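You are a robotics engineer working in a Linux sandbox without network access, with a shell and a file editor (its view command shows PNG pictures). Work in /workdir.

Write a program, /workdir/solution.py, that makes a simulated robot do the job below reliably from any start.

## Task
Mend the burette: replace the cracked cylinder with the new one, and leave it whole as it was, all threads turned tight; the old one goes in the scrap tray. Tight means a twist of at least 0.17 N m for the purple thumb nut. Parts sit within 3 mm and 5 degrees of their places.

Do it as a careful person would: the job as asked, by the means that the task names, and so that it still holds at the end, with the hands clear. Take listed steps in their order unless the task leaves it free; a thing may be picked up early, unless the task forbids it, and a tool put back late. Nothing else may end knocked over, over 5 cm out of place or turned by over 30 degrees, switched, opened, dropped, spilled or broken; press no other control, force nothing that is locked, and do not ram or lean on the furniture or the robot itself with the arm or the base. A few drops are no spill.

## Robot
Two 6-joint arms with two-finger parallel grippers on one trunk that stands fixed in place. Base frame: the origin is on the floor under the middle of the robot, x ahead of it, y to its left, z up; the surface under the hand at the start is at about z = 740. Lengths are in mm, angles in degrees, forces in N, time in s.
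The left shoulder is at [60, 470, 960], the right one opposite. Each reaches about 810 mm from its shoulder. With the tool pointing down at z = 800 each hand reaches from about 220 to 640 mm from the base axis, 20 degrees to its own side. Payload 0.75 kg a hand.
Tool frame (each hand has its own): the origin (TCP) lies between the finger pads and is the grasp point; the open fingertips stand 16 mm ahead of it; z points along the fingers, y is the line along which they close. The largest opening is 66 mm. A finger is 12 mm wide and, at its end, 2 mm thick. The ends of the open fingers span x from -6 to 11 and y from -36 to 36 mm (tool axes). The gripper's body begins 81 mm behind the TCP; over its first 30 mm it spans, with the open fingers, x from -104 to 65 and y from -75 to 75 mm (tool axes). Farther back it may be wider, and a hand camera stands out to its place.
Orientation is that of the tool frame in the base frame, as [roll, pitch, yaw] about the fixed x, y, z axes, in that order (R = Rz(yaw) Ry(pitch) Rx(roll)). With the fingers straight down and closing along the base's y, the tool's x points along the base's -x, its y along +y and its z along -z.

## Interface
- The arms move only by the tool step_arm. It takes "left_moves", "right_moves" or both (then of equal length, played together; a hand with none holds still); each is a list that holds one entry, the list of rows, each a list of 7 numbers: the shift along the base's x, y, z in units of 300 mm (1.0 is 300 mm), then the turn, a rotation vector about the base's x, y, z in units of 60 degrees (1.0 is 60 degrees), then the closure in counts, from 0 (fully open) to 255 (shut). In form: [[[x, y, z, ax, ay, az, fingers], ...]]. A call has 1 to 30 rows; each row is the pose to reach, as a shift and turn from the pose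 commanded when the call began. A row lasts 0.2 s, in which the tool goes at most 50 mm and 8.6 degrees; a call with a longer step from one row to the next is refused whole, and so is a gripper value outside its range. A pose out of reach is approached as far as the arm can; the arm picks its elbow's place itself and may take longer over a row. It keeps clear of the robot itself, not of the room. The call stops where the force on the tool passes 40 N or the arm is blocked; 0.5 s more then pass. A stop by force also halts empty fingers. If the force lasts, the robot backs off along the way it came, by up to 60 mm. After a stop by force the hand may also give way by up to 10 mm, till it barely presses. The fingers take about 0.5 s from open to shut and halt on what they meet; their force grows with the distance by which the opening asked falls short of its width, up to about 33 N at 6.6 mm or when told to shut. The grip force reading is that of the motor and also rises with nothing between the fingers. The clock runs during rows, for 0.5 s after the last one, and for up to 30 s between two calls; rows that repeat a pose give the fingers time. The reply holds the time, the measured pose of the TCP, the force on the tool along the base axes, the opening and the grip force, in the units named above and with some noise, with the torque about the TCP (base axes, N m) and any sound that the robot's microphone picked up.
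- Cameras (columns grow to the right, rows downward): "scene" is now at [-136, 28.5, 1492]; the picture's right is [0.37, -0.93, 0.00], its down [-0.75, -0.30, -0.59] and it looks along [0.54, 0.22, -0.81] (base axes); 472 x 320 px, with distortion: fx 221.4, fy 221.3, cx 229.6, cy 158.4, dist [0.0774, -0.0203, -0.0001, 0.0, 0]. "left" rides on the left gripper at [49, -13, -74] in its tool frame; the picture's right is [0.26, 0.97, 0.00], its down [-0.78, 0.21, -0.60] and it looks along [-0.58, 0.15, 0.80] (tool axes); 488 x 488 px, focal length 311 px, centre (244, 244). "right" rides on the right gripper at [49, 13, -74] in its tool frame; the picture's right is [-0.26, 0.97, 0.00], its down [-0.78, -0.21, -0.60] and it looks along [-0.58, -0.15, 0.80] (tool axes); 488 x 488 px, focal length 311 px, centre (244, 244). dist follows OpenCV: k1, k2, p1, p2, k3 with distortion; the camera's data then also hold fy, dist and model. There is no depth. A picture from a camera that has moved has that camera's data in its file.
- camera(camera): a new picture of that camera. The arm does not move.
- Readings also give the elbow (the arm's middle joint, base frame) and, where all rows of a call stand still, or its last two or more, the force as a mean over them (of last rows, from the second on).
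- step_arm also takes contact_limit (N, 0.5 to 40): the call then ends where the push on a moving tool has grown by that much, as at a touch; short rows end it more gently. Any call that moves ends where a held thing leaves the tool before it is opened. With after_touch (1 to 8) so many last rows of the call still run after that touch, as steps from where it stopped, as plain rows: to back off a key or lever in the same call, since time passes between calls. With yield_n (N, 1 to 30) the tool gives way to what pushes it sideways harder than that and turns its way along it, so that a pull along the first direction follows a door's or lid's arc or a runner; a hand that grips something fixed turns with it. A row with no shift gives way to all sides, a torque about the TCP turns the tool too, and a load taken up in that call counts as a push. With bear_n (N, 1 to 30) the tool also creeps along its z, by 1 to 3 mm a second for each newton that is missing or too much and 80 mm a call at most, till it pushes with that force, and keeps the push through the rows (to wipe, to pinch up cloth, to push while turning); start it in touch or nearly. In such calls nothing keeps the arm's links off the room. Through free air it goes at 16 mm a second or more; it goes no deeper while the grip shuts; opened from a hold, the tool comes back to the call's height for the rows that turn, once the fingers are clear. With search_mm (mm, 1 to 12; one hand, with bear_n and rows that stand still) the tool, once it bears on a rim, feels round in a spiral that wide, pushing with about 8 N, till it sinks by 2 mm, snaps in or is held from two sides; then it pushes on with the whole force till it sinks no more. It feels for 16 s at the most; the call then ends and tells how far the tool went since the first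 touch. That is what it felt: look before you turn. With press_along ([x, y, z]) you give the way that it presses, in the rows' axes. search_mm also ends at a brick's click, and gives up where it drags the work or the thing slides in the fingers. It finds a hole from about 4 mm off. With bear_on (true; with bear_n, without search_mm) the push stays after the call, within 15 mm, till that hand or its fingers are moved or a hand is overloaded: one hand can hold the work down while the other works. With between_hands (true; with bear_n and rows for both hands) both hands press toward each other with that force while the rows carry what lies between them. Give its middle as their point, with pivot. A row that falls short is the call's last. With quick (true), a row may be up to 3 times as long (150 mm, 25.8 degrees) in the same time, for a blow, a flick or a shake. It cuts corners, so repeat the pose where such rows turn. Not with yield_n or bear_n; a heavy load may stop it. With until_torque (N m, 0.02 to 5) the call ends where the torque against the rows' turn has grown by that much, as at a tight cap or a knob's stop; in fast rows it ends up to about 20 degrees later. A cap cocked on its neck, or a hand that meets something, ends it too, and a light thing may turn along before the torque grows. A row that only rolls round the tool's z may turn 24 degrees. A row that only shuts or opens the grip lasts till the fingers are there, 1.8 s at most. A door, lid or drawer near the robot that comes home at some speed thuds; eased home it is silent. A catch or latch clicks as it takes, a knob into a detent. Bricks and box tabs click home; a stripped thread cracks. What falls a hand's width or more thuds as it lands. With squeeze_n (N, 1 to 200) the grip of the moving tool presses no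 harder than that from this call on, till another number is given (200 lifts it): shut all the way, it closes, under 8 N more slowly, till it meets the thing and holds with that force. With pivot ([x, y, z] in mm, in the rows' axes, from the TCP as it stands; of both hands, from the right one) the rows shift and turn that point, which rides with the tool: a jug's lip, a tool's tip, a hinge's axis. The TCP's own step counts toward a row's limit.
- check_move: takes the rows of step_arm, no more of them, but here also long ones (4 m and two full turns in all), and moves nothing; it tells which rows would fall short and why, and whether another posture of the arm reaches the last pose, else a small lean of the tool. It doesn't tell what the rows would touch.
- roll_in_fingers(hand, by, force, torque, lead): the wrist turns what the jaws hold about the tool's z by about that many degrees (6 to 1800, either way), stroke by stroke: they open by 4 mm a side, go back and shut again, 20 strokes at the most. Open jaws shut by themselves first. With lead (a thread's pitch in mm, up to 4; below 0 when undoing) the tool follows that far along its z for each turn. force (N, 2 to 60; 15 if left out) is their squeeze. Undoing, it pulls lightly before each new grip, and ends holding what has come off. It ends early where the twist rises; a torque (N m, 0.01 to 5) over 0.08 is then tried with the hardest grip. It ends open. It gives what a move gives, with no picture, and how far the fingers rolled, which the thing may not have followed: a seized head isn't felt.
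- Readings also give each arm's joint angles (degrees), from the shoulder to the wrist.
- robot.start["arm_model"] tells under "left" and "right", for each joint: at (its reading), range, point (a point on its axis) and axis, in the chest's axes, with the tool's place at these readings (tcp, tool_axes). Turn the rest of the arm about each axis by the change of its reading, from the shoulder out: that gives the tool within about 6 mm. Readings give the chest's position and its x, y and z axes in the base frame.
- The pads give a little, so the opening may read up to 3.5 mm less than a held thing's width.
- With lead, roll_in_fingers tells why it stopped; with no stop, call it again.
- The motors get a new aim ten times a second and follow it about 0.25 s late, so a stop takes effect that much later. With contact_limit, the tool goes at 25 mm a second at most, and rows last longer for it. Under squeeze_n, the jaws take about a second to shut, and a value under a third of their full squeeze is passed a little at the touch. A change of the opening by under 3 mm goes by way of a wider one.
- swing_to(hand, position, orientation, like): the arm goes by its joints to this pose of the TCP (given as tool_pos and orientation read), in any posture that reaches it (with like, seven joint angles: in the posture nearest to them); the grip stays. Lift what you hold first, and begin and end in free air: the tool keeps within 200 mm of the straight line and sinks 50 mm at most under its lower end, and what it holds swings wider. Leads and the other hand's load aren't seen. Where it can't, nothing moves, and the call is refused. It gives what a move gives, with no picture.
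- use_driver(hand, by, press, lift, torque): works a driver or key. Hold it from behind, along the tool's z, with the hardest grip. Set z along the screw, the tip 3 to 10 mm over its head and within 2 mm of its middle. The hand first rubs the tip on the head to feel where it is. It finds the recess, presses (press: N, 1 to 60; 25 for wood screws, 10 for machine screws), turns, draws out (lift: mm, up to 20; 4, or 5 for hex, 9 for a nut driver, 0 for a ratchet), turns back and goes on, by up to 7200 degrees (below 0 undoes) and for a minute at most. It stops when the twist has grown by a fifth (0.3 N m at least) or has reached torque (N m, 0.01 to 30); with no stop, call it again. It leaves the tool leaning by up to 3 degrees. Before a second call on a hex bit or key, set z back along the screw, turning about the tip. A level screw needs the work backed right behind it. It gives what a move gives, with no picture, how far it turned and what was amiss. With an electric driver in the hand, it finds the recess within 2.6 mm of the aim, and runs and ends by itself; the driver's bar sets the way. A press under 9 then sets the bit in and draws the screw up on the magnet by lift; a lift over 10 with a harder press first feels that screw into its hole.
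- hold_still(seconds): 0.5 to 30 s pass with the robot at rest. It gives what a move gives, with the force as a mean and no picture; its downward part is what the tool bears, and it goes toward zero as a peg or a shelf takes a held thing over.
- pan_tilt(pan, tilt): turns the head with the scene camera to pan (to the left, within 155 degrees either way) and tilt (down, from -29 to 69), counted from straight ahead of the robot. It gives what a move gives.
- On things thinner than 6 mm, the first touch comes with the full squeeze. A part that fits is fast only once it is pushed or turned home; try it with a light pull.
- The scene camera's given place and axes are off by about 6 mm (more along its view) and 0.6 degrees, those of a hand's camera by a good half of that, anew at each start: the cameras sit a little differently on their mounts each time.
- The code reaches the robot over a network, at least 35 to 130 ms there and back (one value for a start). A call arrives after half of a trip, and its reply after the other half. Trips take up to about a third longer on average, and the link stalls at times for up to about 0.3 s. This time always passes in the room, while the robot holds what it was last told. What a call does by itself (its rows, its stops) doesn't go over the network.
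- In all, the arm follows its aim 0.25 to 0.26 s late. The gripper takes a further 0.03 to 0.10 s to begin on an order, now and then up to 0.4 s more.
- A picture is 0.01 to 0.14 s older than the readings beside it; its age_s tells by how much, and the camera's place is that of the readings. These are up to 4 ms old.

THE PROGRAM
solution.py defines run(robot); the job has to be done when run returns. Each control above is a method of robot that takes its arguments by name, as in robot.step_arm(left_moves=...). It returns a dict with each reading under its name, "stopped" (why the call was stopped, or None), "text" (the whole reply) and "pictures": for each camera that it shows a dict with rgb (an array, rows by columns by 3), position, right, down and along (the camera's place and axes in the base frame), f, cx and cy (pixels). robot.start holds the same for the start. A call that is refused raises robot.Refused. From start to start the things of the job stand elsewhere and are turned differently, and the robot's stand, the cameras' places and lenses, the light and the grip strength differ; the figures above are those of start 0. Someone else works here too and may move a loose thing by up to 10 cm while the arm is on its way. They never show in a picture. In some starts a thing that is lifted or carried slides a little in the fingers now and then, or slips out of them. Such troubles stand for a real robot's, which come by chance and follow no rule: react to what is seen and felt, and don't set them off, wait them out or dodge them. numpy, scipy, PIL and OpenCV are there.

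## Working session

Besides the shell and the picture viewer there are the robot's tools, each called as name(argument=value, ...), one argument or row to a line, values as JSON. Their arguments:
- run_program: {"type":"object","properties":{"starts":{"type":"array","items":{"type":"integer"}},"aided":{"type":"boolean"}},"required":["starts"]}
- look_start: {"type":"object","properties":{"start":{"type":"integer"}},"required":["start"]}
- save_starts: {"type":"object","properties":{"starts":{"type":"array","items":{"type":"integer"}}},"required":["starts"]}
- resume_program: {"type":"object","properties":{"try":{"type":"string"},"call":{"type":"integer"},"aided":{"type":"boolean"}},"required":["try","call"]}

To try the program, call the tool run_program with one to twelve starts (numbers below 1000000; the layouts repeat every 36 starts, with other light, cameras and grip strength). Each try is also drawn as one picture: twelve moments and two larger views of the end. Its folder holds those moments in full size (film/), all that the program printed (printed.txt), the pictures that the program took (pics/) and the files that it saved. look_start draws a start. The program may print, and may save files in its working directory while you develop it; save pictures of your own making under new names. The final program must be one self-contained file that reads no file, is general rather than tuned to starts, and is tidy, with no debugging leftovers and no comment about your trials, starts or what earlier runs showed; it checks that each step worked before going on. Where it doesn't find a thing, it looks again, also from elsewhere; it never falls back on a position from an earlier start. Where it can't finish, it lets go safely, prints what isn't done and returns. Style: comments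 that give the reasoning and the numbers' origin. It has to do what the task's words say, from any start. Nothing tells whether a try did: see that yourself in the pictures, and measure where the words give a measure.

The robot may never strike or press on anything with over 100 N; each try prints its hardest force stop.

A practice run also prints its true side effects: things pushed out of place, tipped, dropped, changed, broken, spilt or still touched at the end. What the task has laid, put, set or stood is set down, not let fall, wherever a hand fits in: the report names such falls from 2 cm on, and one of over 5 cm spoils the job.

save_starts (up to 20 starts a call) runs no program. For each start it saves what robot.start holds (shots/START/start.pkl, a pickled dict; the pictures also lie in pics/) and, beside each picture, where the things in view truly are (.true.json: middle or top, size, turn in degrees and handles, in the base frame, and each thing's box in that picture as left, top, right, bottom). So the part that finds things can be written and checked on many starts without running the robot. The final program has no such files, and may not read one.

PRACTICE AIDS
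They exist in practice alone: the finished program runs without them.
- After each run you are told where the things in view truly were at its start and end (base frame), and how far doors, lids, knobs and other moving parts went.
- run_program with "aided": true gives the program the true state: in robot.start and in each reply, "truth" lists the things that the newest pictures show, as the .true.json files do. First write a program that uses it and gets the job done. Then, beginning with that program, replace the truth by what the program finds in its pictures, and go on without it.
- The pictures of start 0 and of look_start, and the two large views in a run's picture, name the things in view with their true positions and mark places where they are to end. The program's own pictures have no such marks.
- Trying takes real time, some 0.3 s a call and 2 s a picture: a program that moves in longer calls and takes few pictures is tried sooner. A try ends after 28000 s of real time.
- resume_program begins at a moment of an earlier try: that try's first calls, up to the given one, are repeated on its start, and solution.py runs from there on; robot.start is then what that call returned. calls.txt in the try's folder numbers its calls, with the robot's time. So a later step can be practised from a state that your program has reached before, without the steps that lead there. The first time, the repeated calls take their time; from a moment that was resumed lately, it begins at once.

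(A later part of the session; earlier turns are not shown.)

```bash
cd /workdir && cat dev/src/30_view.py
```

```text
# ---------------------------------------------------------------------------------------------
# Seeing
# ---------------------------------------------------------------------------------------------

def likeness(seen, expected):
    """How alike colours are, from 0 to 1. Brightness counts little: the hands cast shadows."""
    seen, expected = (np.concatenate([np.log(colour[..., :1] + 0.01), colour[..., 1:] / (colour[..., :1] + 0.01)], -1)
                      for colour in (np.asarray(seen), np.asarray(expected)))
    return np.exp(-0.5 * (((seen - expected) / ((0.4, 0.055, 0.1) + (0, 0.2, 0.25) * abs(expected))) ** 2).sum(-1))


class View:
    """A picture with the best guess of its camera's pose, and its colours relative to the table."""

    def __init__(self, picture, camera=None):
        if camera is None:
            axes = np.column_stack([picture["right"], picture["down"], picture["along"]])
            camera = pose(picture["position"], Rotation.from_matrix(axes).as_matrix())
        self.camera, self.focal = camera, picture["f"]
        self.centre = np.array([picture["cx"], picture["cy"]]) - 0.5
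        self.bend = picture["dist"][:2] if "dist" in picture else (0, 0)
        rgb = cv2.GaussianBlur(np.asarray(picture["rgb"], np.float32), (0, 0), 0.8) + 1
        # The table is the only large green thing, so it takes out brightness and colour cast.
        green = (rgb[..., 0] * rgb[..., 2] < 0.84 * rgb[..., 1] ** 2) & (rgb[..., 1] > 60)
        rgb /= np.median(rgb[green], 0) if green.sum() > 500 else np.array([118, 140, 124])
        red, green, blue = np.moveaxis(rgb, 2, 0)
        self.colour = np.dstack([rgb.mean(2), 2.5 * ((red + blue) / 2 - green), red - blue])
        self.open = np.zeros(red.shape, np.float32)  # 1 where neither frame nor finger is in the way
        self.open[4:-4, 4:-4] = 1
        self.rgb = picture["rgb"]  #D

    def project(self, points, camera=None):
        local = apply(inv(self.camera if camera is None else camera), points)
        flat = local[..., :2] / np.maximum(local[..., 2:], 1)
        square = np.minimum((flat ** 2).sum(-1, keepdims=True), 3)
        return flat * (1 + self.bend[0] * square + self.bend[1] * square ** 2) * self.focal + self.centre

    def rays(self, pixels):
        flat = bent = (np.asarray(pixels) - self.centre) / self.focal
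        for _ in range(4):
            square = (flat ** 2).sum(-1, keepdims=True)
            flat = bent / (1 + self.bend[0] * square + self.bend[1] * square ** 2)
        return np.c_[flat, np.ones(len(flat))] @ self.camera[:3, :3].T

    def on_level(self, pixels, height):
        rays, origin = self.rays(pixels), self.camera[:3, 3]
        return origin + rays * ((height - origin[2]) / np.minimum(rays[:, 2:], -1e-3))

    @staticmethod
    def sample(image, pixels):
        """Values between the pixels, 0 outside; OpenCV wants the places as a table under 32768 long."""
        flat = np.clip(pixels, -99, 9999).reshape(-1, 2).astype(np.float32)
        table = np.pad(flat, ((0, 1024 - len(flat) % 1024), (0, 0))).reshape(-1, 1024, 2)
        values = cv2.remap(image, table, None, cv2.INTER_LINEAR)
        return values.reshape(table.size // 2, -1)[:len(flat)].reshape(pixels.shape[:-1] + image.shape[2:])

    def sees(self, pixels):
        return self.sample(self.open, pixels) > 0.99

    def trace(self, bodies, rays):
        """What each ray meets first among (shape, pose) pairs: how far off, and its colour."""
        nearest, colour = np.full(len(rays), np.inf), np.tile(BARE, (len(rays), 1))
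        for shape, frame in bodies:
            origin, local = apply(inv(frame), self.camera[:3, 3]), rays @ frame[:3, :3]
            for solid in shape:
                reach, top = solid.hit(origin, local)
                first = reach < nearest
                nearest[first] = reach[first]
                colour[first] = np.array(solid.colours)[top[first] * 1] if solid.colours else np.nan
        return nearest, colour

    def expect(self, bodies):
        """Note for each pixel how near the known bodies are there, and how well they or the table explain it."""
        rows, columns = self.open.shape
        depth, colour = self.trace(bodies, self.rays(grid(np.arange(1.5, rows, 4), np.arange(1.5, columns, 4))[:, ::-1]))
        coarse = np.c_[np.minimum(depth, 9999), colour].reshape(len(np.arange(1.5, rows, 4)), -1, 4).astype(np.float32)
        fine = cv2.resize(coarse, (columns, rows), interpolation=cv2.INTER_NEAREST)
        explained = np.nan_to_num(likeness(self.colour, fine[..., 1:]), nan=0.5)
        self.known = np.dstack([self.open, fine[..., 0], explained]).astype(np.float32)

    def match(self, shape, frame, shifts=((0, 0, 0),)):
        """For each shift of a body: how much better it explains its pixels than what is known, and its share in sight.

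        Its colour must also end at its outline, or any large patch of that colour would do.
        """
        pixels = self.project(apply(frame, corners(shape)))
        step = np.ptp(pixels, axis=0).max() / 14
        ranges = [np.arange(low - 2.5 * step, high + 3 * step, step) for low, high in zip(pixels.min(0), pixels.max(0))]
        rays = self.rays(grid(*ranges))
        depth, colour = self.trace([(shape, frame)], rays)
        inside = np.isfinite(depth + colour[:, 0])
        if inside.sum() < 10:
            return np.zeros(len(shifts)), np.zeros(len(shifts))
        around = cv2.dilate(inside.reshape(len(ranges[0]), -1).astype(np.uint8), np.ones((5, 5))).ravel() > np.isfinite(depth)
        depth[~inside], colour[~inside] = depth[inside].mean(), np.median(colour[inside], 0)
        points = (self.camera[:3, 3] + rays * depth[:, None])[inside | around] + np.array(shifts)[:, None]
        colour, inside = colour[inside | around], inside[inside | around]
        pixels = self.project(points)
        free, known_depth, explained = np.moveaxis(self.sample(self.known, pixels), 2, 0)
        seen = (free > 0.99) & (apply(inv(self.camera), points)[..., 2] < known_depth + 5)
        gain = (likeness(self.sample(self.colour, pixels), colour) - explained) * seen
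        share = seen[:, inside].mean(1)
        spill = np.maximum(gain[:, ~inside], 0).sum(1) / (seen[:, ~inside].sum(1) + 1)
        return gain[:, inside].mean(1) / np.maximum(share, 0.6) - spill, share

    def search(self, shape, rests, spots):
        """The likeliest few poses of a body that lies in one of the rests (poses over the origin) on one of the spots."""
        found = []
        colours = np.array([colour for solid in shape if solid.colours for colour in solid.colours])
        for rest in rests:
            pixels = self.project(spots + apply(rest, shape[0].corners.mean(0)))
            free, _, explained = self.sample(self.known, pixels).T
            likely = spots[(free > 0.99) & (likeness(self.sample(self.colour, pixels)[:, None], colours).max(1) > explained + 0.1)]
            # A body looks much the same within a fifth of the camera's height, so one drawing serves such a patch.
            patches = np.round(likely[:, :2] * 5 / (self.camera[2, 3] - TABLE)) @ (1, 1000)
            for patch in (likely[patches == number] for number in np.unique(patches)):
                scores = self.match(shape, pose(patch.mean(0)) @ rest, patch - patch.mean(0))[0]
                found.append((scores.max(), pose(patch[scores.argmax()]) @ rest))
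        found.sort(key=lambda entry: -entry[0])
        note("search", getattr(self, "number", ""), [(round(float(score), 2), frame[:3, 3]) for score, frame in found[:3]])  #D
        return [frame for score, frame in found[:6] if score > 0.15]

    def outline(self, bodies, others=(), spacing=3.0):
        """Points on the bodies' visible edges, the way across each edge, and the colour step there."""
        origin, points, tangents = self.camera[:3, 3], [], []
        for shape, frame in bodies:
            for solid in (solid for solid in shape if solid.colours):
                facing = (solid.normals @ apply(inv(frame), origin) > solid.offsets)[solid.edge_faces].sum(1)
                shown = (facing == 1) | ((facing == 2) & solid.edge_sharp)
                start, end = apply(frame, solid.edge_from[shown]), apply(frame, solid.edge_to[shown])
                length = np.minimum(norm(self.project(end) - self.project(start), axis=1), 600)
                run = np.r_[0, np.cumsum(length)]
                at = np.arange(spacing / 2, run[-1], spacing)
                edge = np.searchsorted(run, at) - 1
                points.append(start[edge] + (end - start)[edge] * ((at - run[edge]) / length[edge])[:, None])
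                tangents.append(unit(end - start)[edge])
        points, tangents = np.vstack(points), np.vstack(tangents)
        pixels = self.project(points)
        across = unit(self.project(points + 0.1 * tangents) - pixels)[:, ::-1] * (-1, 1)
        # An edge is of use where both sides keep their colour for 3 px, about twice the blur.
        everything = [*bodies, *others]
        sides = [self.trace(everything, self.rays(pixels + across * k))[1] for k in (-3, -0.6, 0.6, 3)]
        step = sides[2] - sides[1]
        keep = ((self.trace(everything, points - origin)[0] > 0.997) & (norm(step, axis=1) > 0.12)
                & (sides[0] == sides[1]).all(1) & (sides[2] == sides[3]).all(1))
        return points[keep], across[keep], step[keep]

    def edges(self, pixels, across, step, reach):
        """Where a colour step like the expected one lies within reach (px), and a weight for each."""
        places = np.arange(-reach - 1.5, reach + 1.51, 0.5)
        line = pixels[:, None] + across[:, None] * places[:, None]
        along = across[:, None, ::-1] * (-1, 1)
        profile = sum(self.sample(self.colour, line + along * k) for k in (-1.5, 0, 1.5)) / 3
        rise, places = ((profile[:, 4:] - profile[:, :-4]) * unit(step)[:, None]).sum(2), places[2:-2]
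        before, here, after = rise[:, :-2], rise[:, 1:-1], rise[:, 2:]
        # Over 2 px a blurred edge rises by a third of its step; more than that is no better.
        full = norm(step, axis=1) / 3
        worth = np.minimum(here, full[:, None]) * (here >= before) * (here > after) * self.sees(line[:, 3:-3])
        best = np.arange(len(pixels)), (worth * np.exp(-0.5 * (places[1:-1] / reach) ** 2)).argmax(1)
        peak = 0.25 * (before[best] - after[best]) / np.minimum(before[best] - 2 * here[best] + after[best], -1e-6)
        weight = (worth[best] > np.maximum(0.35 * full, 0.025)) * np.minimum(here[best] / 0.12, 1)
        return pixels + across * (places[1:-1][best[1]] + np.clip(peak, -0.5, 0.5))[:, None], weight

    def best_shift(self, pixels, across, step, reach):
        """The shift in the picture (px) at which the edges agree best, and how well they do."""
        stride = max(1.5, reach / 16)
        blurred = cv2.GaussianBlur(self.colour, (0, 0), 0.6 * stride)
        some = slice(None, None, len(pixels) // 150 + 1)
        shifts = grid(*[np.arange(-16, 17) * stride] * 2)
        shifts = shifts[norm(shifts, axis=1) <= reach]
        places, half = pixels[some] + shifts[:, None], across[some] * (stride + 0.5)
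        rise = self.sample(blurred, places + half) - self.sample(blurred, places - half)
        agreement = 2 * (rise * step[some]).sum(2) / ((rise ** 2).sum(2) / 0.7 + 0.7 * (step[some] ** 2).sum(1))
        seen = self.sees(places + half) & self.sees(places - half)
        score = ((np.maximum(agreement, 0) ** 2 - 0.1) * seen).mean(1) * (1 - 0.2 * (shifts ** 2).sum(1) / reach ** 2)
        return shifts[score.argmax()], score.max()

    def fit(self, bodies, anchor, spread, others=(), reach=12):
        """Move the bodies as one until their edges lie on the picture's.

        The move is a shift and turn in the anchor's frame, expected within the covariance
        `spread`. Gives that move, its covariance, and the share and number of the edge points in
        sight that were then found within a pixel.
        """
        def moving(six):
            return anchor @ from_six(six) @ inv(anchor)

        def outline(six):
            points, across, step = self.outline([(shape, moving(six) @ frame) for shape, frame in bodies], others)
            return apply(inv(moving(six)), points), across, step

        def settle(six, points, across, found, weight, tolerance):
            def misses(six):
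                return ((self.project(apply(moving(six), points)) - found) * across).sum(1)
            for _ in range(4):
                miss = misses(six)
                slopes = np.column_stack([misses(six + 0.01 * axis) - miss for axis in np.eye(6)]) / 0.01
                weighted = slopes.T * weight / (1 + (miss / tolerance) ** 2)
                covariance = inv(weighted @ slopes + inv(spread))
                six = six - covariance @ (weighted @ miss + inv(spread) @ six)
            return six, covariance, misses(six)

        six = np.zeros(6)
        points, across, step = outline(six)
        if len(points) < 12:
            return six, spread, 0, 0
        pixels = self.project(points)
        found = pixels + self.best_shift(pixels, across, step, reach)[0]
        six = settle(six, points, across, found, self.sees(found), np.inf)[0]
        for reaches in ((8, 6), (5, 3), (2, 1.5))[int(reach <= 20):]:
            points, across, step = outline(six)
            if len(points) < 12:
                return six, spread, 0, 0
            for near in reaches:
                found, weight = self.edges(self.project(apply(moving(six), points)), across, step, near)
                six, covariance, miss = settle(six, points, across, found, weight, near / 3)
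        good = int(((weight > 0) & (abs(miss) < 1)).sum())
        self.drawn = getattr(self, "drawn", []) + [(self.project(apply(moving(six), points)), (weight > 0) & (abs(miss) < 1))]  #D
        return six, covariance, good / max(1, self.sees(self.project(apply(moving(six), points))).sum()), good
```

```bash
cd /workdir && cat dev/src/40_arm.py
```

```text
# ---------------------------------------------------------------------------------------------
# The arms
# ---------------------------------------------------------------------------------------------

# Upper arm, forearm and wrist-to-TCP lengths, and the upper arm's crank, from the arm model.
LINKS = np.array([305.85, 300.0, 199.7])
CRANK = 11.23
LOWEST, HIGHEST = (-173, -102, CRANK + 7, -173, -103, -173), (173, 69, 175, 173, 124, 173)
# A joint stays put till its aim is this many degrees away (half the gap between slow sweeps up
# and down): its friction over its stiffness.
SLACK = np.array([0.15, 1.1, 0.44, 0.13, 0.2, 0.25])
# How far the true arm may differ from its readings: shift and turn of the whole arm, the joints'
# zeros, the give of shoulder and elbow under gravity, and the links' lengths.
ERROR_SPREAD = np.r_[15, 15, 6, 0.4, 0.4, 3, 2, 2, 2, 4, 4, 3, 0.6, 0.6, 2, 2, 2]
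OPEN = 66.0
FINGERTIP = 16.0
# A finger's outline as the hand camera sees it, in the tool frame with y counted from the pad:
# far inner edge, tip, near outer edge, then its foot. Triangulated from pictures at three openings.
FINGER = np.array([(-28.2, 7.2, -55), (-2.2, 0, 16), (7.64, 0, 16), (7.64, 2.03, 16),
                   (17.3, 23.2, -32.5), (17.3, 60, -32.5), (-28.2, 60, -55)])


def finger(gap, side):
    return (FINGER + (0, gap / 2, 0)) * (1, side, 1)


class Arm:
    """One arm, moved in true coordinates.

    The readings are off by millimetres and degrees, so a Kalman filter learns their errors from
    every look at the burette. Friction is overcome by aiming each joint past its goal by its slack.
    """

    def __init__(self, robot, readings, side):
        self.robot, self.readings, self.side = robot, readings, side
        self.mirror = -1 if side == "left" else 1
        self.shoulder = np.array([60.0, -470.0 * self.mirror, 960.0])
        self.errors, self.doubt = np.zeros(len(ERROR_SPREAD)), np.diag(ERROR_SPREAD ** 2)
        self.mount = inv(self.read_pose()) @ View(robot.start["pictures"][side]).camera
        self.bias, self.slack = np.zeros(6), SLACK.copy()
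        self.asked_gap = OPEN
        self.forget_aim()

    # -- kinematics

    def forward(self, joints, links=LINKS):
        waist, shoulder, elbow, twist, wrist, roll = joints
        return (pose(self.shoulder) @ turn("z", self.mirror * waist) @ turn("y", shoulder + CRANK) @ shift(z=links[0])
                @ turn("y", elbow - CRANK) @ shift(z=links[1]) @ turn("z", self.mirror * twist) @ turn("y", wrist)
                @ turn("z", self.mirror * roll) @ shift(z=links[2]))

    def backward(self, tool, links=LINKS):
        """Joint angles for a pose, elbow up; the arm is left straight where it can't reach."""
        upper, fore, hand = links
        wrist = apply(tool, (0, 0, -hand)) - self.shoulder
        bend = np.arccos(np.clip((wrist @ wrist - upper ** 2 - fore ** 2) / (2 * upper * fore), -1, 1))
        slant = np.arctan2(norm(wrist[:2]), wrist[2]) - np.arctan2(fore * np.sin(bend), upper + fore * np.cos(bend))
        slant, bend = np.degrees([slant, bend])
        rest = inv(turn("z", bearing(wrist)) @ turn("y", slant + bend)) @ tool
        return np.array([self.mirror * bearing(wrist), slant - CRANK, bend + CRANK, self.mirror * bearing(rest[:, 2]),
                         tilt(rest), self.mirror * bearing(rest[2] * (-1, 1, 0, 0))])

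    @staticmethod
    def leverage(joints):
        """How level upper arm, forearm and hand lie: their weights' pull goes with it."""
        return np.sin(np.radians([joints[1] + CRANK, joints[1] + joints[2], joints[1] + joints[2] + joints[4]]))

    def sag(self, joints):
        """How far the joints hang below their aims; fitted to readings all over the workspace."""
        upper, fore, hand = self.leverage(joints)
        return self.bias + (0, 1.2 * upper + 0.25 * (fore + hand), 0.5 * fore, 0, 0.4 * hand, 0)

    def joint_errors(self, joints, errors):
        upper, fore, _ = self.leverage(joints)
        return errors[6:12] + (0, errors[12] * upper, errors[13] * fore, 0, 0, 0)

    @staticmethod
    def stand(errors):
        """The error of the whole arm's place, with its turn about the middle of the workspace."""
        middle = shift(450, 0, 800)
        return middle @ from_six(errors[:6]) @ inv(middle)

    def true_pose(self, joints, errors):
        return self.stand(errors) @ self.forward(joints + self.joint_errors(joints, errors), LINKS + errors[14:17])

    def solve(self, tool):
        """The readings at which the tool truly has this pose."""
        true = joints = self.backward(inv(self.stand(self.errors)) @ tool, LINKS + self.errors[14:17])
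        for _ in range(2):
            joints = true - self.joint_errors(joints, self.errors)
        return joints

    def reaches(self, tool, bend=14):
        """Whether the pose leaves the elbow bent that much and the wrist away from its stops."""
        joints = self.solve(tool)
        elbow = min(joints[2], joints[2] + self.joint_errors(joints, self.errors)[2])
        return elbow > CRANK + bend and joints[1] < 68 and abs(joints[3]) < 100 and 12 < joints[4] < 122 and abs(joints[5]) < 170

    # -- readings

    def call(self, control, **arguments):
        reply = getattr(self.robot, control)(**arguments)
        self.readings.update(reply)
        return reply

    def read_pose(self):
        angles = self.readings[self.side + "_orientation"]
        return pose(self.readings[self.side + "_tool_pos"], Rotation.from_euler("xyz", angles, degrees=True).as_matrix())

    @property
    def joints(self):
        """From the pose, which is read more finely than the angles, unless the elbow is too straight for that."""
        read = np.delete(self.readings[self.side + "_joint angles"], 2)
        return self.backward(self.read_pose()) if read[2] > CRANK + 6 and read[4] > 5 else read

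    @property
    def tool(self):
        return self.true_pose(self.joints, self.errors)

    @property
    def gap(self):
        return self.readings[self.side + "_finger_gap"]

    # -- the hand camera

    def look(self):
        view = View(self.call("camera", camera=self.side)["pictures"][self.side], self.tool @ self.mount)
        for side in (-1, 1):
            outline = view.project(finger(self.gap, side), self.mount).astype(np.int32)
            cv2.fillPoly(view.open, [outline], 0)
            cv2.polylines(view.open, [outline], True, 0, 11)
        keep_view(self, view)  #D
        return view

    def calibrate_camera(self):
        """Find how the camera sits on the hand from the fingers' edges at two openings."""
        shots = []
        for gap in (20, OPEN):
            self.grip(gap)
            view = View(self.call("camera", camera=self.side)["pictures"][self.side], self.mount)
            points, across = [], []
            for side, (first, count) in itertools.product((-1, 1), ((0, 50), (1, 16), (3, 40))):
                start, end = finger(self.gap, side)[first:first + 2]
                points.append(start + np.linspace(0.12, 0.88, count)[:, None] * (end - start))
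                across.append(np.tile(unit(view.project(end) - view.project(start))[::-1] * (side, -side), (count, 1)))
            shots.append((view, np.vstack(points), np.vstack(across)))
        firmness = np.diag(1 / np.array([3, 3, 3, 0.35, 0.35, 0.35]) ** 2) * 0.3
        six = np.zeros(6)
        for reach in (30, 20, 12, 6, 3, 2):
            found = [view.edges(view.project(points, self.mount @ from_six(six)), across,
                                np.tile((0.65, 0, 0), (len(points), 1)), reach) for view, points, across in shots]
            weight = np.concatenate([weight for _, weight in found])

            def misses(six):
                return np.concatenate([((view.project(points, self.mount @ from_six(six)) - pixels) * across).sum(1)
                                       for (view, points, across), (pixels, _) in zip(shots, found)])
            for _ in range(5):
                miss = misses(six)
                slopes = np.column_stack([misses(six + 0.01 * axis) - miss for axis in np.eye(6)]) / 0.01
                weighted = slopes.T * weight / (1 + (4 * miss / reach) ** 2)
                six -= inv(weighted @ slopes + firmness) @ (weighted @ miss + firmness @ six)
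        share = ((abs(miss) < 0.8) & (weight > 0)).mean()
        note("mount", self.side, six, share, (self.mount @ from_six(six))[:3, 3])  #D
        if share > 0.55:
            self.mount = self.mount @ from_six(six)
        return share > 0.55

    def locate(self, view, bodies, others=()):
        """Correct the arm's errors by where the fixed bodies show in the view. Tells whether they did."""
        joints, tool = self.joints, self.tool
        slopes = np.column_stack([to_six(inv(tool) @ self.true_pose(joints, self.errors + 0.01 * axis))
                                  for axis in np.eye(len(self.errors))]) / 0.01
        spread = slopes @ self.doubt @ slopes.T + np.diag(np.array([0.1, 0.1, 0.1, 0.05, 0.05, 0.05]) ** 2)
        reach = np.clip(22 * np.sqrt(np.trace(spread[3:, 3:])), 12, 110)
        six, covariance, share, count = view.fit(bodies, tool, spread, others, reach)
        note("locate", self.side, "pic", view.number, six, "share %.2f" % share, count, "sd", np.sqrt(np.diag(covariance)))  #D
        if share < 0.6 or count < 60:
            return False
        gain = self.doubt @ slopes.T @ inv(spread)
        self.doubt -= gain @ (spread - covariance) @ gain.T
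        seen = tool @ inv(from_six(six))
        self.errors += gain @ to_six(inv(tool) @ seen)
        if norm(six[3:]) > 1:  # too large a step to be linear
            self.errors += gain @ to_six(inv(self.tool) @ seen)
        view.camera = seen @ self.mount
        view.located = (joints, seen, covariance)  #D
        return True

    # -- moving

    def forget_aim(self):
        """The rows count from the pose last commanded, which isn't told: guess it from the readings."""
        self.aim = self.forward(self.joints - self.sag(self.joints))
        self.lag_doubt = np.diag(np.r_[3, 3, 6, 0.4, 0.4, 0.4, 0.1 + 0.2 * SLACK, 0.03 + 0.15 * SLACK] ** 2)

    def aim_for(self, joints, ways=0):
        """The aim that brings the joints to these angles, going these ways (+1, -1, or 0 for at rest)."""
        return joints - self.sag(joints) + self.slack * ways

    def split(self, start, end):
        """Poses from some joint angles to others, a row apart: 50 mm and 8.6 degrees at most, or 24 for a mere roll."""
        widest = 23.7 if abs(end - start)[:5].max() < 1e-5 else 8.5
        for count in itertools.count(int(abs(end - start)[5] / 23.7) + 1):
            poses = [self.forward(joints) for joints in np.linspace(start, end, count + 1)]
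            steps = (to_six(inv(one) @ other) for one, other in zip(poses, poses[1:]))
            if all(norm(step[:3]) < 40 and norm(step[3:]) < widest for step in steps):
                return poses[1:]

    def send(self, steps, **options):
        """Command (joint aims, opening) steps, split into rows that are short enough. Gives why it stopped, if it did."""
        poses, closures, last = [], [], self.backward(self.aim)
        for aim, self.asked_gap in steps:
            aim = np.clip(aim, LOWEST, HIGHEST)
            rows = self.split(last, aim)
            poses += rows
            closures += [float(np.clip(255 * (1 - self.asked_gap / 65.5), 0, 255))] * len(rows)
            last = aim
        for first in range(0, len(poses), 30):
            rows = [[*((end[:3, 3] - self.aim[:3, 3]) / 300).tolist(), *(to_six(end @ inv(self.aim))[3:] / 60).tolist(), closure]
                    for end, closure in zip(poses[first:first + 30], closures[first:first + 30])]
            reply = self.call("step_arm", **{self.side + "_moves": [rows]}, **options)
            self.aim = poses[first + len(rows) - 1]
            if reply["stopped"]:
                self.forget_aim()
                return reply["stopped"]
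        return None

    def grip(self, gap):
        """Ask for this opening; the fingers press with 5 N for each mm that they can't close."""
        return self.send([(self.backward(self.aim), gap)] * 2)

    def follow(self, path, free=True, before=()):
        """Lead the joints along a path; free tells that nothing hinders them, so their lag can be learnt."""
        start = self.joints
        ways = np.clip(np.diff([start, *path], axis=0) * len(path) / 0.06, -1, 1) ** 3
        # First take up the slack, and at the end let it go again: a joint left under strain creeps.
        goals = [np.r_[start[:5], path[0][5]] if before else start, *path, path[-1], path[-1]]
        ways = [ways[0], *ways, ways[-1], 0]
        stopped = self.send([*before, *((self.aim_for(goal, way), before[-1][1] if before else self.asked_gap)
                                        for goal, way in zip(goals, ways))])
        travel = abs(self.joints - start)
        # What the error model leaves out grows with the way gone: about 0.3 mm in 10 degrees.
        self.doubt[:6, :6] += np.diag(np.array([0.1, 0.1, 0.1, 0.02, 0.02, 0.02]) ** 2) * (0.5 + travel[:5].max() + travel[5] / 100)
        if free and not stopped:
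            self.learn_lag(self.joints - path[-1], ways[-2], travel[:5].max())
        note("follow", self.side, self.tool[:3, 3], "err", self.tool[:3, 3] - self.true_pose(path[-1], self.errors)[:3, 3], self.joints - path[-1], "F", self.readings[self.side + "_wrist_force"], "gap", self.gap, stopped or "")  #D
        if stopped:
            raise Trouble(f"the {self.side} arm was stopped: {stopped}")

    def learn_lag(self, miss, ways, travel):
        """A miss comes from a wrong idea of the aim, of a joint's sag or of its slack: a Kalman filter splits it."""
        def shifted(six):
            return pose(six[:3]) @ self.aim @ from_six(np.r_[0, 0, 0, six[3:]])

        slopes = np.column_stack([self.backward(shifted(0.01 * axis)) - self.backward(self.aim) for axis in np.eye(6)]) / 0.01
        mix = np.c_[slopes, np.eye(6), -np.diag(ways)]
        # Each call lands about 0.35 mm and 0.13 degrees off by chance; a joint not led anywhere tells little.
        chance = slopes * np.repeat([0.35 ** 2, 0.13 ** 2], 3) @ slopes.T + np.diag((0.06 + self.slack * (1 - abs(ways))) ** 2)
        self.lag_doubt += np.diag(np.r_[np.zeros(6), 0.002 * SLACK, 0.0002 * SLACK]) * (0.5 + travel)
        gain = self.lag_doubt @ mix.T @ inv(mix @ self.lag_doubt @ mix.T + chance)
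        self.lag_doubt -= gain @ mix @ self.lag_doubt
        change = gain @ miss
        self.aim, self.bias = shifted(change[:6]), self.bias + change[6:12]
        self.slack = np.clip(self.slack + change[12:], 0.3 * SLACK, 1.7 * SLACK)

    def move(self, *goals, speed=22, free=True):
        """Go in straight lines through true poses, at speed mm a row (5 rows a second)."""
        path, last = [], self.tool
        for goal in goals:
            step = to_six(inv(last) @ goal)
            rows = int(max(norm(step[:3]) / speed, norm(step[3:]) / 6)) + 1
            path += [self.solve(between(last, goal, (k + 1) / rows)) for k in range(rows)]
            last = goal
        self.follow(path, free)

    def settle(self, goal, within=0.7):
        """Move, and correct till the readings are that near the goal."""
        for _ in range(6):
            miss = to_six(inv(self.tool) @ goal)
            if norm(miss[:3] * (1, 1, 0.6)) < within and norm(miss[3:]) < within:
                break
            self.move(goal)

    def stroke(self, roll, gap, lift):
        """Grip, strain toward a pose that many mm higher, and roll the wrist to this angle."""
        goal = self.solve(shift(z=lift) @ self.tool)
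        strained = self.aim_for(goal, np.clip((goal - self.joints) / 0.06, -1, 1) ** 3)
        return self.send([(self.backward(self.aim), gap), (strained, gap), (np.r_[strained[:5], roll], gap)])

    def wind_back(self, roll, gap, goal):
        """Stop straining, open, roll the wrist to this angle, and come to the goal's place and lean."""
        rest = self.aim_for(self.joints)
        self.follow([np.r_[self.solve(goal)[:5], roll]], before=[(rest, self.asked_gap), (rest, gap), (np.r_[rest[:5], roll], gap)])
```

```bash
cd /workdir && cat dev/hook.py dev/lib.py dev/an17.py dev/e11.py
```

```text
# ---- dev hooks
import pickle, time as _time, glob as _glob, os as _os
np.set_printoptions(precision=2, suppress=True, linewidth=250)
_S = dict(log=[], views=[], t=0, n=0, truth=[], echo=False, pics=[], known={})
def note(*a):
    a = [round(float(x), 2) if isinstance(x, (float, np.floating)) else x for x in a]
    if _S['echo']: print(len(_S['log']), *a); return
    if _S.get('mute'): return
    with open('dbg.txt', 'a') as f: print(len(_S['log']), '%.0fs' % _S['t'], *a, file=f)
def keep_view(arm, view):
    view.number = _S['n']
    _S['views'].append(dict(n=_S['n'], call=len(_S['log']), side=arm.side, gap=arm.gap, mount=arm.mount, joints=arm.joints, guess=view.camera, view=view, truth=_S['truth']))
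    for old in _S['views'][:-12]: _freeze(old)
def _freeze(old):
    if old['view'] is not None:
        old.update({k: getattr(old['view'], k, None) for k in ('camera', 'drawn', 'located')}); old['view'] = None
def truth(name):
    return [(t['centre'], t['yaw'], t['tilt']) for t in _S['truth'] if name in t['name'] and 'centre' in t]
class ReplayEnd(BaseException): pass
class Logged:
    def __init__(s, robot, replay=None):
        s.r = robot; s.old = None
        s.Refused = robot.Refused if robot else type('Refused', (Exception,), {})
        if replay:
            s.old = pickle.load(open(f'/workdir/runs/{replay[0]}/log.pkl', 'rb')); s.upto = replay[1]; s.start = s.old['start']
        else: s.start = robot.start
        _S['start'] = s.start
    def __getattr__(s, n):
        def g(**k):
            i = len(_S['log'])
            if s.old and i < s.upto:
                if i >= len(s.old['log']): raise ReplayEnd('end of log')
                n0, k0, o = s.old['log'][i]
                if n0 != n or set(k0) != set(k): raise ReplayEnd(f'replay diverged at {i}: {n0} {n}')
                o = {**o, 'pictures': {c: {**p, 'rgb': cv2.imdecode(s.old['pics'][_S['n'] + j], 1)} for j, (c, p) in enumerate(o['pictures'].items())}}
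            else:
                if s.r is None: raise ReplayEnd('end')
                o = getattr(s.r, n)(**k)
            _S['t'] = o.get('time', _S['t']); _S['truth'] = o.get('truth', []); _S['n'] += len(o.get('pictures', {}))
            if s.r: _S['pics'] += [cv2.imencode('.png', np.asarray(p['rgb']), [cv2.IMWRITE_PNG_COMPRESSION, 1])[1] for p in o.get('pictures', {}).values()]
            _S['log'].append((n, k, {**o, 'text': '', 'pictures': {c: {**p, 'rgb': None} for c, p in o.get('pictures', {}).items()}}))
            odd = {a: b for a, b in o.items() if a not in s.start and 'joints allow' not in a and a not in ('taken', 'truth', 'stops so far') and 'mean force' not in a}
            if odd or o['stopped']: note('REPLY', n, o['stopped'], odd)
            return o
        return g
_run = run
def run(robot):
    t = _time.time()
    try: _run(Logged(robot, globals().get('REPLAY')))
    except Exception:
        import traceback; note('CRASH', traceback.format_exc()); print('CRASH', traceback.format_exc().splitlines()[-1])
    finally:
        note('real', _time.time() - t, 'cpu', _time.process_time(), 'pics', _S['n'])
        for old in _S['views']: _freeze(old)
        pickle.dump(_S, open('log.pkl', 'wb'))
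import glob,re,json
for _f in sorted(glob.glob('/workdir/dev/src/*.py')): exec(compile(open(_f).read(),_f,'exec'))
if 'run' not in globals(): run=None
exec(open('/workdir/dev/hook.py').read()); _S['echo']=True
def shot(s): return pickle.load(open(f'/workdir/shots/{s}/start.pkl','rb'))
def true_things(s): return {t['name']:t for c in('scene','left','right') for t in json.load(open(f'/workdir/shots/{s%36}/pics/000_{c}.true.json'))['things']}
def load(run): return pickle.load(open(f'/workdir/runs/{run}/log.pkl','rb'))
def picfile(run,n): return sorted(f for f in glob.glob(f'/workdir/runs/{run}/pics/*.png') if '/000_' not in f)[n-1]
def picture(f):
    p=json.load(open(f[:-3]+'json')); p['rgb']=cv2.imread(f)[...,::-1].copy(); return p
def getpic(S,n):
    p=[p for _,_,o in S['log'] for p in o['pictures'].values()][n-1]; return {**p,'rgb':cv2.imdecode(S['pics'][n-1],1)}
def getview(run,n,S=None,key='camera'):
    S=S or load(run); v=[v for v in S['views'] if v['n']==n]
    if not v: view=View(getpic(S,n)); view.number=n; return view,None
    v=v[0]; view=View(getpic(S,n),v[key]); view.number=n
    for side in(-1,1):
        o=view.project(finger(v['gap'],side),v['mount']).astype(np.int32); cv2.fillPoly(view.open,[o],0); cv2.polylines(view.open,[o],True,0,11)
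    return view,v
def render(view,drawn=None,sc=1,mask=True):
    im=cv2.resize(view.rgb[...,::-1],None,fx=sc,fy=sc,interpolation=cv2.INTER_CUBIC)
    for px,ok in (drawn or getattr(view,'drawn',None) or []):
        for u,k in zip(px,ok): cv2.circle(im,tuple(int(x) for x in np.round(np.clip((u+.5)*sc-.5,-9,9999))),0,(0,255,255) if k else (0,0,255),-1)
    cv2.putText(im,str(getattr(view,'number','')),(3,14),0,.5,(0,255,255))
    return im
def sheet(T,n,f='/workdir/dev/m.png'):
    h=max(t.shape[0] for t in T); w=max(t.shape[1] for t in T); T=[np.pad(t,((0,h-t.shape[0]),(0,w-t.shape[1]),(0,0))) for t in T]
    n=min(n,len(T)); T=T+[T[0]*0]*(-len(T)%n); cv2.imwrite(f,np.vstack([np.hstack(T[i:i+n]) for i in range(0,len(T),n)]))
exec(open('/workdir/dev/lib.py').read()); note=lambda *a:None
T=[]
def find_leaflet(view, burette):
    guesses = grid(np.arange(60, 330, 5), np.arange(-150, 151, 20), np.arange(-36, 37, 2))
    green = np.clip(likeness(view.colour, BARE)*1.5,0,1).astype(np.float32); paper=likeness(view.colour, (1.55,.5,.1)).astype(np.float32)
    x,y,a=guesses.T[:,:,None]; a=np.radians(a); t=np.linspace(-205,205,24)
    def at(img,d,t=t): return view.sample(img, view.project(burette[:3,3]+np.stack([x+d*np.cos(a)-t*np.sin(a), y+d*np.sin(a)+t*np.cos(a), 0*x*t],-1)))
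    score=(at(green,-9)*(at(paper,9)-at(green,9))).mean(1)-0.15*at(paper,15,np.array([-225,225])).mean(1)
    b=guesses[score.argmax()]
    return pose(burette[:3,3]+(*b[:2],0))@turn('z',b[2]), score.max()
for r in sorted(glob.glob('runs/017*')):
    S=load(r[5:]); t=true_things(int(r.split('start')[1])); view,_=getview('',1,S); t0=_time.time()
    view.expect([PLATFORM])
    c=view.search(BASE_SHAPE+[Solid(s.corners[:len(s.corners)//2,:2]+(0,y),s.corners[len(s.corners)//2:,:2]+(0,y),s.corners[0,2]+z,s.corners[-1,2]+z,s.colours) for sh,y,z in((HEAD_SHAPE,0,88),(NUT_SHAPE,44,103),(NUT_SHAPE,-44,103)) for s in sh],[turn('z',a) for a in range(-90,90,10)],grid(np.arange(300,620,6),np.arange(-350,350,6),[TABLE]))
    B=c[0]; b0=to_six(B)
    def bodies(B): return [(BASE_SHAPE,B),(HEAD_SHAPE,B@shift(z=88))]+[(NUT_SHAPE,B@shift(0,y,103)) for y in(44,-44)]
    six,_,sh,n=view.fit(bodies(B),B,np.diag(np.array([5,5,.01,.01,.01,6])**2),reach=4); B=B@from_six(six)
    L,sc=find_leaflet(view,B)
    l=t.get('burette leaflet'); le=l and to_six(inv(shift(*l['centre'][:2],740)@turn('z',l['yaw']+90)@shift(x=-88))@L)[[0,1,5]]
    known=bodies(B)+[PLATFORM,(LEAFLET_SHAPE,L)]; view.expect(known); out=[]
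    for shape,name,rests in((TRAY_SHAPE,'scrap tray',[turn('z',a) for a in range(0,180,15)]),(TUBE_SHAPE,'new cylinder',[np.eye(4)])):
        c=view.search(shape,rests,grid(np.arange(250,680,5),np.arange(-400,450,5),[TABLE]))
        out+=[c[0][:2,3]-t[name]['centre'][:2],view.match(shape,c[0])[0]] if c else [None]
    print(r[9:],b0[:2]-t['valve head']['centre'][:2],round(b0[5]),B[:2,3]-t['valve head']['centre'][:2],to_six(B)[5:],round(sh,2),n,'leaf',le,round(sc,2),*out,round(_time.time()-t0,1))
    im=render(view,None,2); cv2.polylines(im,[(view.project(apply(L,[(0,210,0),(125,210,265),(125,-210,265),(0,-210,0)]))*2).astype(np.int32)],True,(0,0,255)); T.append(cv2.getRectSubPix(im,(340,280),tuple(view.project(apply(B,(80,0,80)))*2)))
sheet(T,4)
SIGHT = unit(np.array([-20, 0, 60]) - np.array([49, 0, -74]))
def within_reach(arm, tool, pivot):
    out = unit((tool[:3, 3] - arm.shoulder) * (1, 1, 0))
    for lean in range(0, 50, 1):
        t = pose(pivot) @ from_six(np.r_[0, 0, 0, out[1] * lean, -out[0] * lean, 0]) @ pose(-pivot) @ tool
        if arm.reaches(t, 20): return t
def vantage(arm, point, distance, yaw):
    cam = arm.mount[:3, 3]
    return within_reach(arm, pose(point) @ turn('z', yaw) @ DOWN @ pose(-cam - distance * unit((-20, 0, 60) - cam)), np.array(point))
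def run(robot):
    readings = dict(robot.start)
    L, R = Arm(robot, readings, 'left'), Arm(robot, readings, 'right')
    c = [t for t in robot.start['truth'] if t['name'] == 'valve head'][0]['centre']
    B = shift(c[0], c[1], TABLE)
    for a in (L, R): a.move(shift(290, -400 * a.mirror, 1040) @ DOWN, speed=40)
    L.call('pan_tilt', pan=5, tilt=52); L.call('camera', camera='scene')
    others = [(NUT_SHAPE, B @ shift(0, y, SEAT + 15)) for y in (44, -44)] + [(HEAD_SHAPE, B @ shift(z=SEAT)), ([rod(15, 0, 60, None)], B @ shift(z=DECK))]
    for a in ((L, R) if c[1] > 0 else (R,)):
        first = True
        for p, d, yaw in (((0, 0, 50), 290, 0), ((0, 0, 50), 230, 60 * a.mirror), ((0, -170, 0), 330, 0), ((-30, 130, 0), 330, -60)) if a is L or c[1] < 0 else (((0, 0, 50), 290, 30), ((0, -200, 0), 330, 60)):
            t = vantage(a, apply(B, p), d, yaw)
            if t is None: note('no vantage'); continue
            a.follow([a.solve(t)])
            if first: a.calibrate_camera(); first = False
            a.locate(a.look(), [(BASE_SHAPE, B)], others)
        a.follow([a.solve(shift(290, -400 * a.mirror, 1040) @ DOWN)])
```

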